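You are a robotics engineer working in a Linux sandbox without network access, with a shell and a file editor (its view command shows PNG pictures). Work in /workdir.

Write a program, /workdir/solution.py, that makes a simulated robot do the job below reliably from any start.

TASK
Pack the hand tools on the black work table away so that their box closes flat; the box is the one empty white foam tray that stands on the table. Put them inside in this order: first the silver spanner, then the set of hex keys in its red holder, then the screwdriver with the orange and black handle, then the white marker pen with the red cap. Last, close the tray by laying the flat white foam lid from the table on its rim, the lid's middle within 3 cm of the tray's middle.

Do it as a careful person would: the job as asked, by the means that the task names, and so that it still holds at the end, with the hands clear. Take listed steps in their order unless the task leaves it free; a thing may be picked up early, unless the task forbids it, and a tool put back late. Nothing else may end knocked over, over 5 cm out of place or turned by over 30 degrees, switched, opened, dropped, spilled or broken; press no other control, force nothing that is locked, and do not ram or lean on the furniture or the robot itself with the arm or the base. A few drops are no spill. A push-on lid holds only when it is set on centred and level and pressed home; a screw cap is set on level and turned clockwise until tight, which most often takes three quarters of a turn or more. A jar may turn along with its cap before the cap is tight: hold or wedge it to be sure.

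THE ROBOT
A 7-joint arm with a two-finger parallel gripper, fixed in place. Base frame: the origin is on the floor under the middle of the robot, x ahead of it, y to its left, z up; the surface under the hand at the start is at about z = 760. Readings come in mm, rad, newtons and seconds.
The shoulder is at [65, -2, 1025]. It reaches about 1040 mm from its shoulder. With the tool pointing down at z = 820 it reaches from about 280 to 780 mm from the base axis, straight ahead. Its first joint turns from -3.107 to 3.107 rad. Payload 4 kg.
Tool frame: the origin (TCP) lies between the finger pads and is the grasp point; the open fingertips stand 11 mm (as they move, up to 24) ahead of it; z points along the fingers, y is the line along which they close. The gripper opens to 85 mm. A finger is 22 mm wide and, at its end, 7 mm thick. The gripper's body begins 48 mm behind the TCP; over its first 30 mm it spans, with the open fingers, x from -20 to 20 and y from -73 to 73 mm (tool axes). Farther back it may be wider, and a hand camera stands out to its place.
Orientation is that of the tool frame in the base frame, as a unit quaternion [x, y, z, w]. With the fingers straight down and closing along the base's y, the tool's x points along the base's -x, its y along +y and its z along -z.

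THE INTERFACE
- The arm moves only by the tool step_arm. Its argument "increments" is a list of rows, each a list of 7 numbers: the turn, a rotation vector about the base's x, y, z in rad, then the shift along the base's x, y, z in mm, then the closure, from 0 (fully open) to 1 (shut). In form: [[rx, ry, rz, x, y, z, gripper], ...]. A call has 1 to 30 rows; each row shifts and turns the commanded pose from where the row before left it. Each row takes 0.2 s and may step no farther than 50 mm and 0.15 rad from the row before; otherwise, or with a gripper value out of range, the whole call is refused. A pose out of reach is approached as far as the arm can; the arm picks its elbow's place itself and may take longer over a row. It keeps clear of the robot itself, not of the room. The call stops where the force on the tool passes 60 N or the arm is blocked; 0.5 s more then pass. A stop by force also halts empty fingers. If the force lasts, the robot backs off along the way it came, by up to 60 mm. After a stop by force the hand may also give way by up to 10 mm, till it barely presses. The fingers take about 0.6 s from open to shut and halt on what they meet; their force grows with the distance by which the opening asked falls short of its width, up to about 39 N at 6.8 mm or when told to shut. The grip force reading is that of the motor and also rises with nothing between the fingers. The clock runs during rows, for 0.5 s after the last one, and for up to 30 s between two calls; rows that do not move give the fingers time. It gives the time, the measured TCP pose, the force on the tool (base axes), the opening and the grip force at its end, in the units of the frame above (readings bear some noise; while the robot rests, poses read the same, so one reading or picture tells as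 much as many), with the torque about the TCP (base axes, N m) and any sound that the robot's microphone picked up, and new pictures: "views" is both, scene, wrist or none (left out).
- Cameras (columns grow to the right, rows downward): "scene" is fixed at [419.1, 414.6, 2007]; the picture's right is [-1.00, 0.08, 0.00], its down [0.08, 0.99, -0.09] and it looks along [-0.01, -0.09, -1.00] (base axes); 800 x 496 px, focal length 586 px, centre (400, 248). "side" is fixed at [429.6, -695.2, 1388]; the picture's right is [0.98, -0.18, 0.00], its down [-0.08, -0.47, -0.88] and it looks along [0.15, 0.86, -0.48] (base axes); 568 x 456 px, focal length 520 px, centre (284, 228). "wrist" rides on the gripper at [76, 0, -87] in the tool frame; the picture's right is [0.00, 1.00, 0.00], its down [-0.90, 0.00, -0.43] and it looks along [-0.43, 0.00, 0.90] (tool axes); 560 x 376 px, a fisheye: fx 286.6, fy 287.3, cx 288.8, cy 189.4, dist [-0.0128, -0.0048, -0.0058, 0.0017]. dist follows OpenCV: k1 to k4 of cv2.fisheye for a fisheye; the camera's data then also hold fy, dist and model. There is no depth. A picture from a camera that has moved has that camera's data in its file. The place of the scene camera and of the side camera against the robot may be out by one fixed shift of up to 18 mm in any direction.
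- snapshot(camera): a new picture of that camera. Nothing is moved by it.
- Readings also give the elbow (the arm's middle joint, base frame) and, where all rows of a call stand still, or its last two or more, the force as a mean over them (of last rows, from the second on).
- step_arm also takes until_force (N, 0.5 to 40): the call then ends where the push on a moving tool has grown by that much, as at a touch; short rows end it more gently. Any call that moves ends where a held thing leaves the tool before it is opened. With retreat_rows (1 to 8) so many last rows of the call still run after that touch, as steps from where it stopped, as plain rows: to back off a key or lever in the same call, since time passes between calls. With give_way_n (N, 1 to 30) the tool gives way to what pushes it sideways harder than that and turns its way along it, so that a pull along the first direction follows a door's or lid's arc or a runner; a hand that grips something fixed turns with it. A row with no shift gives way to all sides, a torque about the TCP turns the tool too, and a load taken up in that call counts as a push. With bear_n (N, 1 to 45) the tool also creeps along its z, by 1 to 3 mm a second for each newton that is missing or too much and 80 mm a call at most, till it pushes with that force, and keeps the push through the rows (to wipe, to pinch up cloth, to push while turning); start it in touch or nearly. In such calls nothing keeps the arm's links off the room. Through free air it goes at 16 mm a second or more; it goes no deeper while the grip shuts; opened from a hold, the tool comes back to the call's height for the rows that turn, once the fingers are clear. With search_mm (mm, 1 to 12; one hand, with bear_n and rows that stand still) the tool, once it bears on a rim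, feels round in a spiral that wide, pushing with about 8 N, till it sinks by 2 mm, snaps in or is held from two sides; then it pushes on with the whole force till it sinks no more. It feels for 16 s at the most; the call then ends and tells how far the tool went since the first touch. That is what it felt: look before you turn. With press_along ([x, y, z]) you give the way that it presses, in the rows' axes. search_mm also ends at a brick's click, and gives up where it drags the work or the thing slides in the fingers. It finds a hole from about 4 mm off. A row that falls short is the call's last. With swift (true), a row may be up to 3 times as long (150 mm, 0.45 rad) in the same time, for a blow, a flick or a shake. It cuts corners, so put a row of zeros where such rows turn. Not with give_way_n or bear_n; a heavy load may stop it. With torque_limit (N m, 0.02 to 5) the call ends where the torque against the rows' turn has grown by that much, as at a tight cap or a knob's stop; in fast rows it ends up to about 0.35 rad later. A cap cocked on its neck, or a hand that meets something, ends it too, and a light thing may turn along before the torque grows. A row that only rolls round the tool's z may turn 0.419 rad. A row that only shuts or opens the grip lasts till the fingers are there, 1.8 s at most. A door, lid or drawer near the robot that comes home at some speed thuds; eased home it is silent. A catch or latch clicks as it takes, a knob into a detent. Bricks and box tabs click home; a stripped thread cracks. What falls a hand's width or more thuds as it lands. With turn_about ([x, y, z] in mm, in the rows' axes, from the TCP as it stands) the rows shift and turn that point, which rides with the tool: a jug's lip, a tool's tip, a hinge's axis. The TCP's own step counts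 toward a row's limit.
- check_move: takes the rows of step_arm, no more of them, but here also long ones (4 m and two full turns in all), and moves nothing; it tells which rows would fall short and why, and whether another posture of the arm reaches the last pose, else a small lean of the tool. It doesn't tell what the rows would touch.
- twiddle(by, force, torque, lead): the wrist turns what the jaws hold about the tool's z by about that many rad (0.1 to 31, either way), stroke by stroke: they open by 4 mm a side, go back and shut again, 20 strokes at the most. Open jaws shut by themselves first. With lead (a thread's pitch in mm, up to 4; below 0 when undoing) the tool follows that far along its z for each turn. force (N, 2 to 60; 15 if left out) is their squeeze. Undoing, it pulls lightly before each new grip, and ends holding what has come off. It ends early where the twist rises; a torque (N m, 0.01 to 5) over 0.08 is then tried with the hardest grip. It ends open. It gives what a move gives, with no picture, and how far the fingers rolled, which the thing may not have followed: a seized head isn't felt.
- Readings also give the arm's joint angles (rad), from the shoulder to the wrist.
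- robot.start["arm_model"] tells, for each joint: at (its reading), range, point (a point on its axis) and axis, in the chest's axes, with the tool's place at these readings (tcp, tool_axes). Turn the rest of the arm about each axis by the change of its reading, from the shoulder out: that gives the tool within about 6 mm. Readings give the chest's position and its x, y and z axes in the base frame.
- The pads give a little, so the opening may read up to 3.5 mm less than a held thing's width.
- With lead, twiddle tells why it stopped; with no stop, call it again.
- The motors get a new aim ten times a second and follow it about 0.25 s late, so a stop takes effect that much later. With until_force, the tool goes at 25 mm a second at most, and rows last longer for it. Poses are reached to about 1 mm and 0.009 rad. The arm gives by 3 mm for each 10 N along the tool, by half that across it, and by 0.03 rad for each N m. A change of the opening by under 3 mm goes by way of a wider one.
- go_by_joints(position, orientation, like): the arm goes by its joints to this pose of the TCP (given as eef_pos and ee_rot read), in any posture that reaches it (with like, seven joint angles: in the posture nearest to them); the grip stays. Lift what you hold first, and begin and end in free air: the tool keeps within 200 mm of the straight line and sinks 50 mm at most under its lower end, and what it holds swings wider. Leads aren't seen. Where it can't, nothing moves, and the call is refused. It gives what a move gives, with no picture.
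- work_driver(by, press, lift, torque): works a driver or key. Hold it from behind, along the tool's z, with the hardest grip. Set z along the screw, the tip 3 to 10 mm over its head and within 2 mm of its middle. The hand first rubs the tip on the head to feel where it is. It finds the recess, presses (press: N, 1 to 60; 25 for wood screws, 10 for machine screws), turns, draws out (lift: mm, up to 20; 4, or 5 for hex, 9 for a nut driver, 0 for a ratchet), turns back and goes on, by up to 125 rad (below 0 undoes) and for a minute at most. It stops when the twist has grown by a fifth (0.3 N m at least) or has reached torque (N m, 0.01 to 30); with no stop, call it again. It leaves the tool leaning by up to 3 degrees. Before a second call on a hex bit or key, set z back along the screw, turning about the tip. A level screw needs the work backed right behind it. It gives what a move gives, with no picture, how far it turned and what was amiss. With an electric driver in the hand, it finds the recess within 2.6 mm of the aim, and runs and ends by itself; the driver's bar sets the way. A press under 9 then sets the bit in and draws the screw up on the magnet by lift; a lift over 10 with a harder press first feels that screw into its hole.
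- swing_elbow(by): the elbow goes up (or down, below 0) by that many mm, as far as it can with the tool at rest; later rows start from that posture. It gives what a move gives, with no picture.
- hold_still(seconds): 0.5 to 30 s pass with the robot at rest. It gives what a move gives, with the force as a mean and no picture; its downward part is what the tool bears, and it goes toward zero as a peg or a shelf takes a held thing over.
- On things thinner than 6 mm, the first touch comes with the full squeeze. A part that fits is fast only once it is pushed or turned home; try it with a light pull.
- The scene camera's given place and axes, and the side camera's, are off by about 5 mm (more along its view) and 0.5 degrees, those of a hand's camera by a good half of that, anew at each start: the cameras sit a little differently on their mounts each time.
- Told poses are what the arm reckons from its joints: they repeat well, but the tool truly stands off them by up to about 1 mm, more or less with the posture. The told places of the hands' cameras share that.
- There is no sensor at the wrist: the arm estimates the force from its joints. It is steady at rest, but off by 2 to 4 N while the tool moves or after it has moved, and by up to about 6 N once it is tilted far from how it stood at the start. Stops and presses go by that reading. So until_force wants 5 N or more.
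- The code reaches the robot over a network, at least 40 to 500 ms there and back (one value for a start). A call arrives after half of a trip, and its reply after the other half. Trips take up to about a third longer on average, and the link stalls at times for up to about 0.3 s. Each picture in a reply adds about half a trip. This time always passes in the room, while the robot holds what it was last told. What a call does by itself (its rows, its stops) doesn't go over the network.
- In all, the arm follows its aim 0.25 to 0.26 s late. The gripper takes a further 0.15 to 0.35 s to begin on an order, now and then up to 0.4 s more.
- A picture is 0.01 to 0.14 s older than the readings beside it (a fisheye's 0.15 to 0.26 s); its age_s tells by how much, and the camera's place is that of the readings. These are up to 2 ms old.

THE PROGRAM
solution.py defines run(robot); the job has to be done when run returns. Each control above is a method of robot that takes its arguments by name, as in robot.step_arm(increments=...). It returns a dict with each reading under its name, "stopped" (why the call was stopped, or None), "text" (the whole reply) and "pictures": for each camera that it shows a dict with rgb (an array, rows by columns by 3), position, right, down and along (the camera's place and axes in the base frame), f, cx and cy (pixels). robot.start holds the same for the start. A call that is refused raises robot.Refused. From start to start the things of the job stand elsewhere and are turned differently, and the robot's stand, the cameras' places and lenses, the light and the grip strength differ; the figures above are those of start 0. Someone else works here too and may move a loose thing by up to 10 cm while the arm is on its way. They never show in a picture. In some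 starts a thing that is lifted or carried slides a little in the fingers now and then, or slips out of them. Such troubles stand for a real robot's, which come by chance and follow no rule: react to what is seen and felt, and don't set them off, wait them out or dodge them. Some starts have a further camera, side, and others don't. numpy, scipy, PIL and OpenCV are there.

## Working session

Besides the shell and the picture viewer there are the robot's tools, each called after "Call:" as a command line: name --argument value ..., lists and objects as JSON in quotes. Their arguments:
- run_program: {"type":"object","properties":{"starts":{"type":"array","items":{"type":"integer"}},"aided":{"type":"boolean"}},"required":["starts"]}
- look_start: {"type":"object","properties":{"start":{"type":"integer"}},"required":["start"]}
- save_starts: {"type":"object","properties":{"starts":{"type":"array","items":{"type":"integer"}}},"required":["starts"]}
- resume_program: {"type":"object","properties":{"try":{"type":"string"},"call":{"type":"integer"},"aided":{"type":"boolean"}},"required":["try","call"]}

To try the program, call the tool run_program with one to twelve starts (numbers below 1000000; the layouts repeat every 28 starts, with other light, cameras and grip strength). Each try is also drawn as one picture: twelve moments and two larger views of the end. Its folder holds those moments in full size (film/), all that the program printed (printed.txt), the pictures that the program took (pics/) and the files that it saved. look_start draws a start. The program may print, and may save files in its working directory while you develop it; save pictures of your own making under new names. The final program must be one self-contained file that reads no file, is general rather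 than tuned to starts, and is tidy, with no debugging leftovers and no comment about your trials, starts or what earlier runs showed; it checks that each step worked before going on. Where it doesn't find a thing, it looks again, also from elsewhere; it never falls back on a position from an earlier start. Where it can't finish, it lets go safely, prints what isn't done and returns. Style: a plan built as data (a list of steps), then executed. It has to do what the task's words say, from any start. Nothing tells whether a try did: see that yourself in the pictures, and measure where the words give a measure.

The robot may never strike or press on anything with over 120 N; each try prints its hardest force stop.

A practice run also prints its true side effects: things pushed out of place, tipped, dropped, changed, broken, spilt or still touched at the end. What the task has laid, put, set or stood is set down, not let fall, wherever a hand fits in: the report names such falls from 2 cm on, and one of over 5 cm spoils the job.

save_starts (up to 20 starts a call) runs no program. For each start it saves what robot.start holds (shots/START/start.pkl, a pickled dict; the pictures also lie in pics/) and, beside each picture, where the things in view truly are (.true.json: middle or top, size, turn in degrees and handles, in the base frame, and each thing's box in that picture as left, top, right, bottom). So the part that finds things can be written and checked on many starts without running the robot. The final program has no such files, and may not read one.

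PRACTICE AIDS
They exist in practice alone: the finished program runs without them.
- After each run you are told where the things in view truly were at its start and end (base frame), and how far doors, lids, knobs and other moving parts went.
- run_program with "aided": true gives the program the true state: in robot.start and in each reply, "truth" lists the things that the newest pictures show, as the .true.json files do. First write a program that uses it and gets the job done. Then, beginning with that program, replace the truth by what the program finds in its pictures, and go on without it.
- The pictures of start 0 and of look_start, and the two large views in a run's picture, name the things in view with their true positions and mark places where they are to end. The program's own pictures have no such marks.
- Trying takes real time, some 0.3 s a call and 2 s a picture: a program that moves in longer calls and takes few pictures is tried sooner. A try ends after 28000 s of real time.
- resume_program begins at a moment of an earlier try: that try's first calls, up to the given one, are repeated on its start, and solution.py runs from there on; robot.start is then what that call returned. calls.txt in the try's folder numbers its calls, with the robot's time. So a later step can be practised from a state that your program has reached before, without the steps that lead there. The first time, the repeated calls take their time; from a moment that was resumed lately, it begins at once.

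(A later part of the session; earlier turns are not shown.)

Call:
run_program --starts '[1024,1025,1026,1027]'

```text
start 1024: the program ran to its end; ended at 322 s after 193 calls; force stops 0; side effects: none; picture: runs/030_start1024/film.png
truly, at the start (base frame, mm): spanner middle [22.0, 602.0, 764.0], turned 140.0 degrees; tray near top [484.0, 574.0, 781.0], turned -76.0 degrees; hex key set middle [176.0, 368.0, 774.0], turned -177.0 degrees; cross screwdriver middle [268.0, 421.0, 775.0], turned -42.0 degrees; marker pen middle [361.0, 149.0, 769.0], turned -23.0 degrees; foam lid middle [761.0, 72.0, 773.0], turned -45.0 degrees; rim of the white tray top [484.0, 574.0, 870.0], turned -75.0 degrees; white tray middle [484.0, 574.0, 815.0], turned -76.0 degrees
truly, at the end (base frame, mm): spanner middle [445.0, 517.0, 785.0], turned 95.0 degrees; hex key set middle [447.0, 666.0, 795.0], turned -145.0 degrees; cross screwdriver middle [540.0, 559.0, 796.0], turned -66.0 degrees; marker pen middle [504.0, 505.0, 790.0], turned 103.0 degrees; foam lid middle [488.0, 578.0, 883.0], turned -76.0 degrees; rim of the white tray top [484.0, 574.0, 870.0], turned -75.0 degrees; white tray middle [484.0, 574.0, 815.0], turned -76.0 degrees
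truly, parts that move: emergency stop slides from 0 (shut) to 8 (open) mm: 0 at the start, 0 to 0 on the way, 0 at the end
The tools are in the tray and the lid lies on its rim.

start 1025: the program ran to its end; ended at 375 s after 207 calls; force stops 0; side effects: none; picture: runs/030_start1025/film.png
truly, at the start (base frame, mm): spanner middle [372.0, 431.0, 764.0], turned 14.0 degrees; tray near top [730.0, 30.0, 781.0], turned -90.0 degrees; hex key set middle [501.0, 48.0, 774.0], turned -95.0 degrees; cross screwdriver middle [425.0, -154.0, 775.0], turned 173.0 degrees; marker pen middle [441.0, -91.0, 769.0], turned 177.0 degrees; foam lid middle [528.0, -628.0, 773.0], turned -90.0 degrees; rim of the white tray top [730.0, 30.0, 870.0], turned -89.0 degrees; sponge middle [605.0, 400.0, 776.0]; spray bottle trigger middle [667.0, 570.0, 985.0], turned to -0.0 degrees (shut 0.0, open 20.0)
truly, at the end (base frame, mm): spanner middle [680.0, 71.0, 785.0], turned -89.0 degrees; hex key set middle [744.0, 99.0, 795.0], turned -110.0 degrees; cross screwdriver middle [790.0, 57.0, 796.0], turned 77.0 degrees; marker pen middle [728.0, -93.0, 791.0], turned 171.0 degrees; foam lid middle [733.0, 30.0, 883.0], turned -90.0 degrees; rim of the white tray top [730.0, 30.0, 870.0], turned -89.0 degrees; white tray middle [730.0, 30.0, 815.0], turned -90.0 degrees
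truly, parts that move: spray bottle trigger turns from 0 (shut) to 20 (open) degrees: -0 at the start, -0 to -0 on the way, -0 at the end; emergency stop slides from 0 (shut) to 8 (open) mm: 0 at the start, 0 to 0 on the way, 0 at the end; feed direction switch turns from 0 (shut) to 60 (open) degrees: 0 at the start, 0 to 0 on the way, 0 at the end
While trying to put the spanner into the tray: the spanner is no longer where it was
The tools are in the tray and the lid lies on its rim.

start 1026: the program ran to its end; ended at 316 s after 193 calls; force stops 0; side effects: none; picture: runs/030_start1026/film.png
truly, at the start (base frame, mm): spanner middle [73.0, 506.0, 764.0], turned -70.0 degrees; tray near top [520.0, 571.0, 781.0], turned -47.0 degrees; hex key set middle [188.0, 578.0, 774.0], turned -127.0 degrees; cross screwdriver middle [313.0, 393.0, 775.0], turned 81.0 degrees; marker pen middle [396.0, 187.0, 769.0], turned 1.0 degrees; foam lid middle [723.0, 134.0, 773.0], turned -45.0 degrees; rim of the white tray top [520.0, 571.0, 870.0], turned -46.0 degrees
truly, at the end (base frame, mm): spanner middle [494.0, 600.0, 785.0], turned -96.0 degrees; hex key set middle [424.0, 633.0, 795.0], turned -127.0 degrees; cross screwdriver middle [594.0, 583.0, 796.0], turned 122.0 degrees; marker pen middle [560.0, 539.0, 789.0], turned 93.0 degrees; foam lid middle [522.0, 575.0, 883.0], turned -47.0 degrees; rim of the white tray top [520.0, 571.0, 870.0], turned -46.0 degrees; white tray middle [520.0, 571.0, 815.0], turned -47.0 degrees
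truly, parts that move: spray bottle trigger turns from 0 (shut) to 20 (open) degrees: -0 at the start, -0 to -0 on the way, -0 at the end
The tools are in the tray and the lid lies on its rim.

start 1027: the program ran to its end; ended at 329 s after 181 calls; force stops 0; side effects: none; picture: runs/030_start1027/film.png
truly, at the start (base frame, mm): spanner middle [40.0, 542.0, 764.0], turned -11.0 degrees; tray near top [622.0, 573.0, 781.0], turned 95.0 degrees; hex key set middle [201.0, 519.0, 774.0], turned -144.0 degrees; cross screwdriver middle [372.0, 263.0, 775.0], turned -103.0 degrees; marker pen middle [463.0, 94.0, 769.0], turned 138.0 degrees; foam lid middle [752.0, -31.0, 773.0], turned -45.0 degrees; rim of the white tray top [622.0, 573.0, 870.0], turned 96.0 degrees; white tray middle [622.0, 573.0, 815.0], turned 95.0 degrees
truly, at the end (base frame, mm): spanner middle [573.0, 525.0, 785.0], turned -95.0 degrees; hex key set middle [623.0, 667.0, 795.0], turned -156.0 degrees; cross screwdriver middle [628.0, 535.0, 796.0], turned -105.0 degrees; marker pen middle [684.0, 512.0, 791.0], turned -95.0 degrees; foam lid middle [625.0, 573.0, 883.0], turned -85.0 degrees; rim of the white tray top [622.0, 573.0, 870.0], turned 96.0 degrees; white tray middle [622.0, 573.0, 815.0], turned 95.0 degrees
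truly, parts that move: emergency stop slides from 0 (shut) to 8 (open) mm: 0 at the start, 0 to 0 on the way, 0 at the end; right feed button slides from 0 (shut) to 4 (open) mm: -0 at the start, -0 to -0 on the way, -0 at the end; feed direction switch turns from 0 (shut) to 60 (open) degrees: 0 at the start, 0 to 0 on the way, 0 at the end; left feed button slides from 0 (shut) to 4 (open) mm: -0 at the start, -0 to -0 on the way, -0 at the end; load button slides from 0 (shut) to 4 (open) mm: -0 at the start, -0 to -0 on the way, -0 at the end; spray bottle trigger turns from 0 (shut) to 20 (open) degrees: -0 at the start, -0 to -0 on the way, -0 at the end
The tools are in the tray and the lid lies on its rim.
```

```bash
cd /workdir && md5sum solution.py runs/030_start1027/solution.py runs/028_start1000/solution.py
echo slips per try; grep -c -E "left the tool|slipped out" runs/02[89]_*/printed.txt runs/030_*/printed.txt | grep -v ':0'
cat runs/02[89]_*/printed.txt runs/030_*/printed.txt | sed 's/.*tray: //; s/row [0-9]*/row N/' | sort | uniq -c | cut -c1-110
python3 - <<'E'
import glob,cv2,numpy as np
ims=[]
for d in sorted(glob.glob('runs/02[89]_*')+glob.glob('runs/030_*')):
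    f=sorted(glob.glob(d+'/pics/*_wrist.png'))[-1];im=cv2.resize(cv2.imread(f),(200,134));cv2.putText(im,d[-4:],(2,14),0,.5,(0,255,255),1);ims.append(im)
cv2.imwrite('v/ends.png',np.vstack([np.hstack(ims[i:i+7]) for i in range(0,28,7)]))
E
```

```text
0e139d8a8622fc68d681e7c498539fed  solution.py
0e139d8a8622fc68d681e7c498539fed  runs/030_start1027/solution.py
0e139d8a8622fc68d681e7c498539fed  runs/028_start1000/solution.py
slips per try
runs/028_start1000/printed.txt:1
runs/028_start1001/printed.txt:4
runs/028_start1002/printed.txt:1
runs/028_start1005/printed.txt:4
runs/028_start1008/printed.txt:1
runs/028_start1009/printed.txt:1
runs/028_start1011/printed.txt:1
runs/029_start1013/printed.txt:1
runs/029_start1016/printed.txt:1
runs/029_start1018/printed.txt:1
     28 The tools are in the tray and the lid lies on its rim.
     15 a move was cut short (stopped in row N: the held thing left the tool; the commanded pose is now the me
      1 it has slipped out of the fingers
      1 the fingers met something on the way down
      1 the hex key set is no longer where it was
      2 the marker pen is no longer where it was
      1 the spanner had to be drawn clear
      6 the spanner is no longer where it was
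```

View /workdir/v/ends.png

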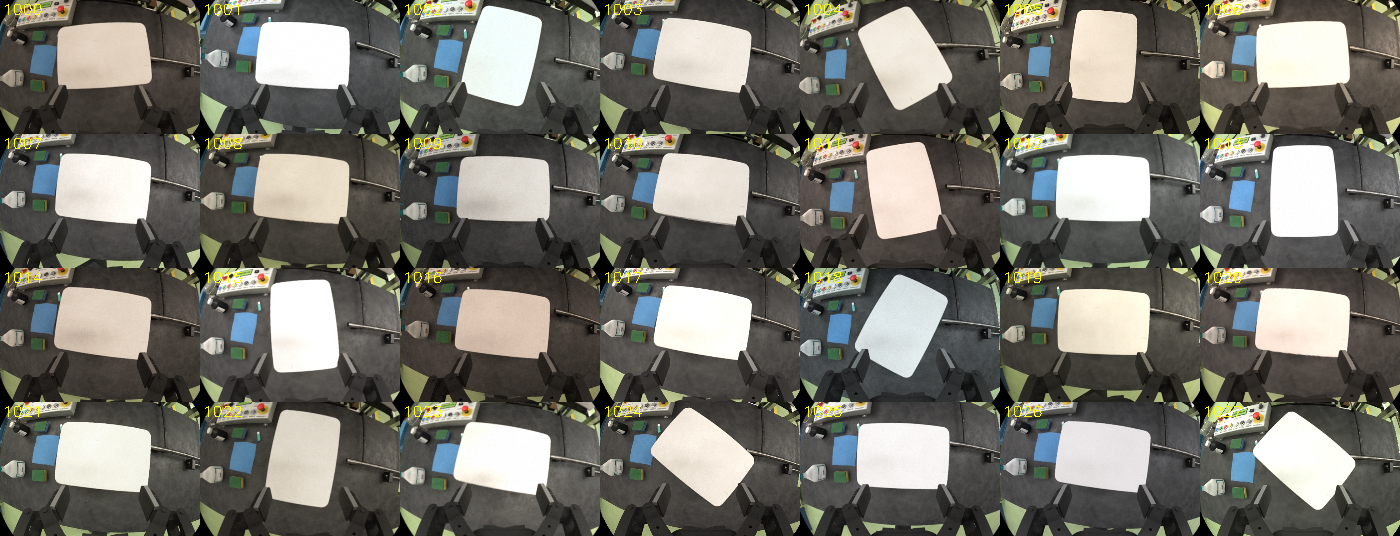

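```bash
cd /workdir && python3 - <<'E'
import glob,cv2,json,numpy as np
rows=[]
for s in (1000,1001,1002,1005,1008,1009,1011,1013,1016,1018):
    d=glob.glob(f'runs/0[23]*_start{s}')[0];fs=sorted(glob.glob(d+'/pics/*_scene.png'))[5:17];ims=[]
    for f in fs:
        c=json.load(open(f[:-3]+'json'));p=np.array([400,450,780])-c['position']
        u,v=(int(c[k]+c['f']*(p@c[a])/(p@c['along'])) for k,a in(('cx','right'),('cy','down')))
        im=cv2.copyMakeBorder(cv2.imread(f),200,200,200,200,0)[v+50:v+310,u+50:u+330]
        im=cv2.resize(im,(160,148),interpolation=cv2.INTER_AREA);cv2.putText(im,f'{s}:'+f.split('/')[-1][:3],(2,12),0,.4,(0,255,255),1);ims.append(im)
    rows.append(np.hstack(ims))
cv2.imwrite('v/slips.png',np.vstack(rows))
E
```

```text
(no output)
```

View /workdir/v/slips.png

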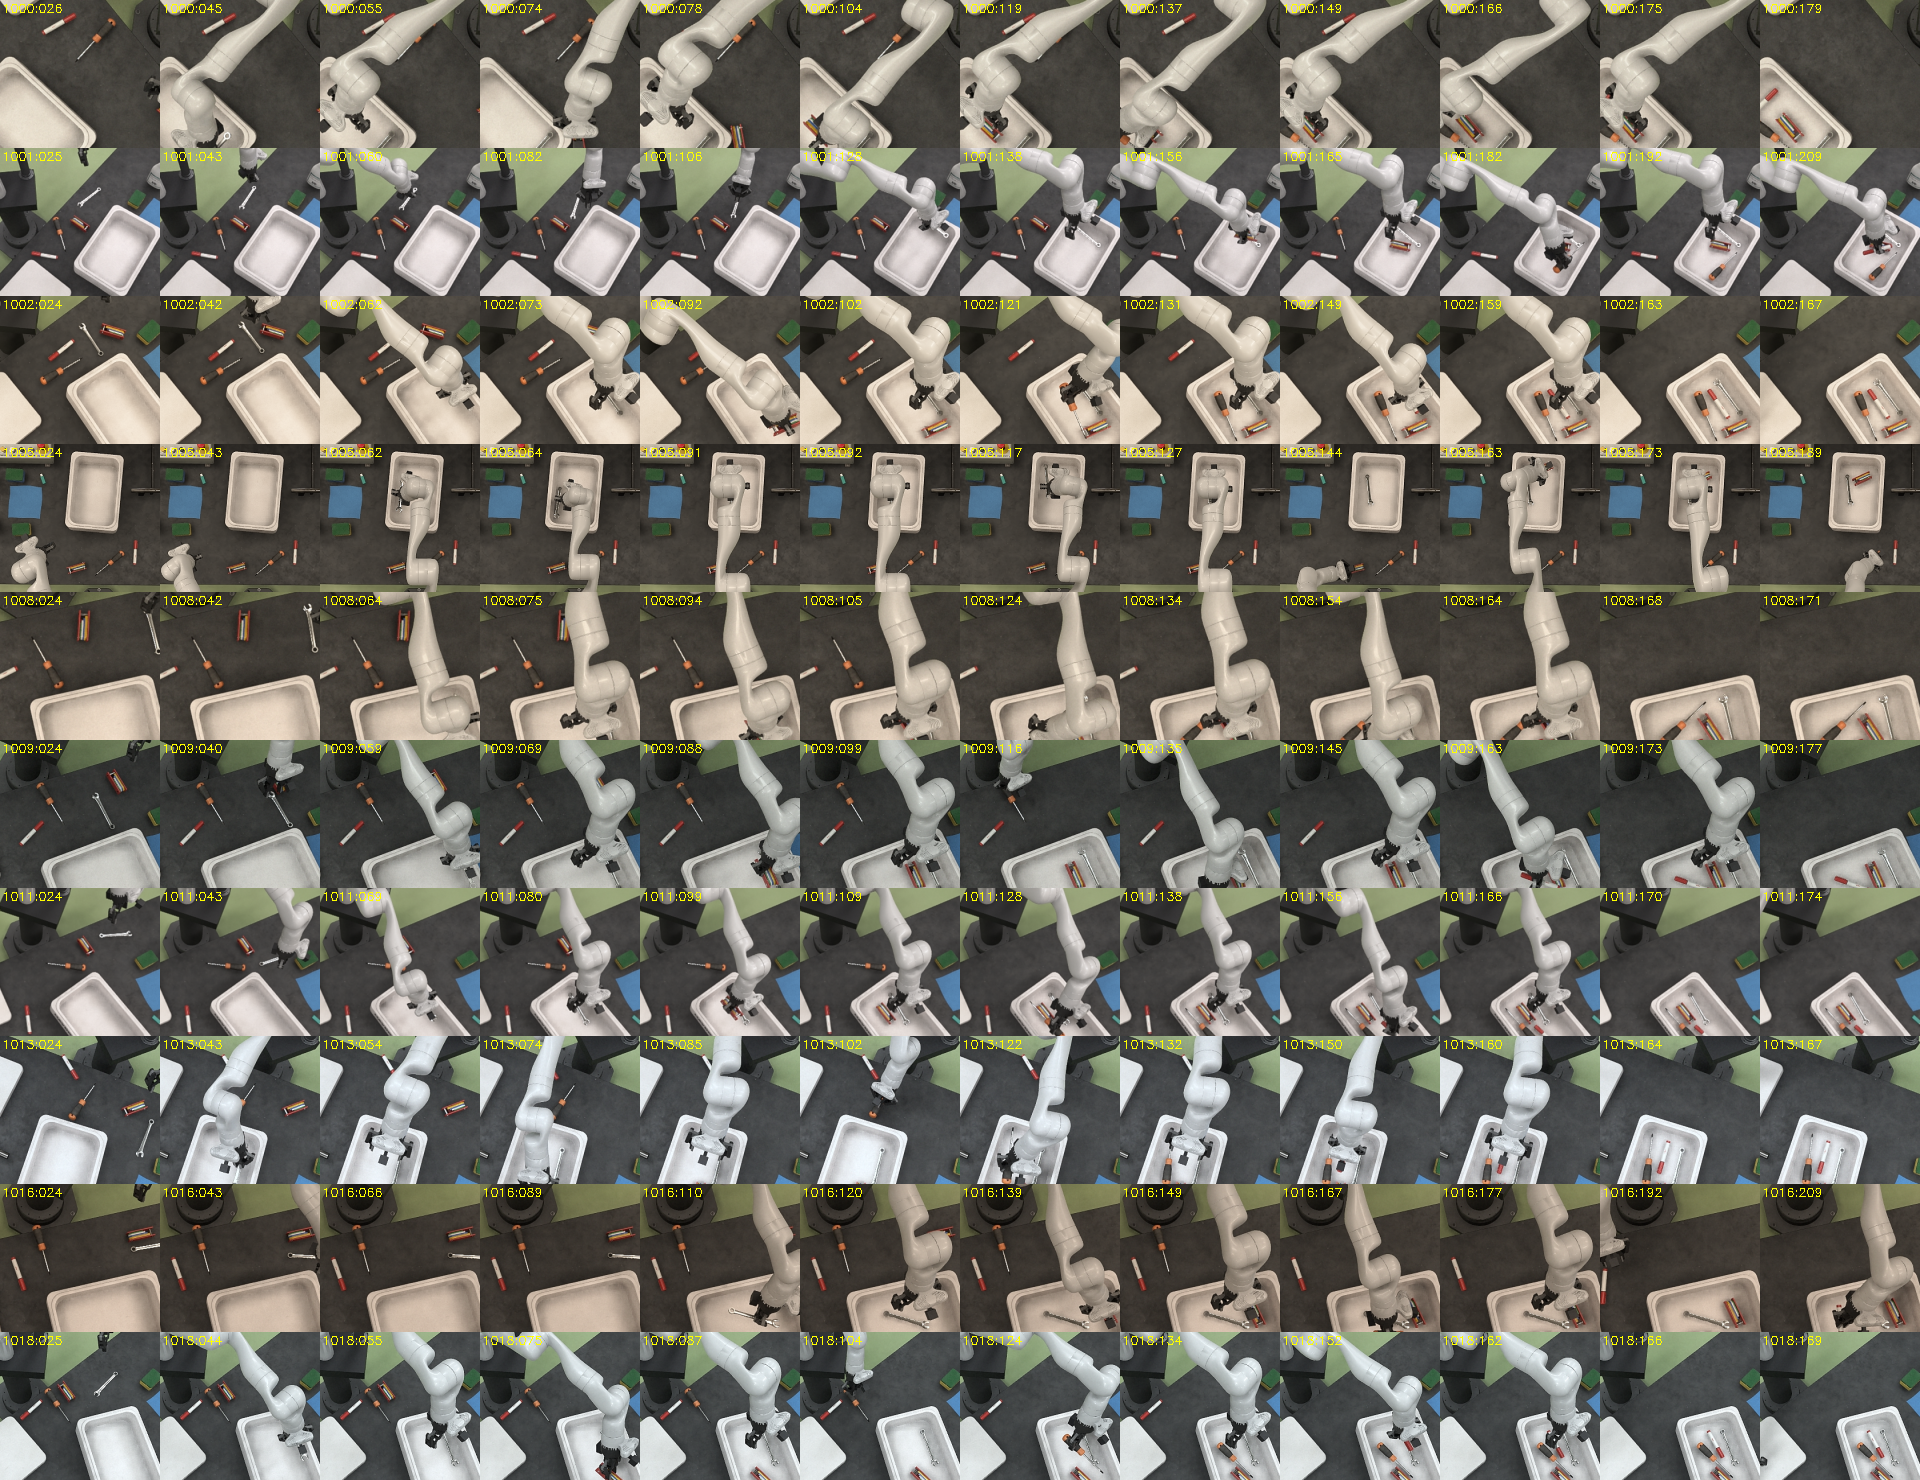

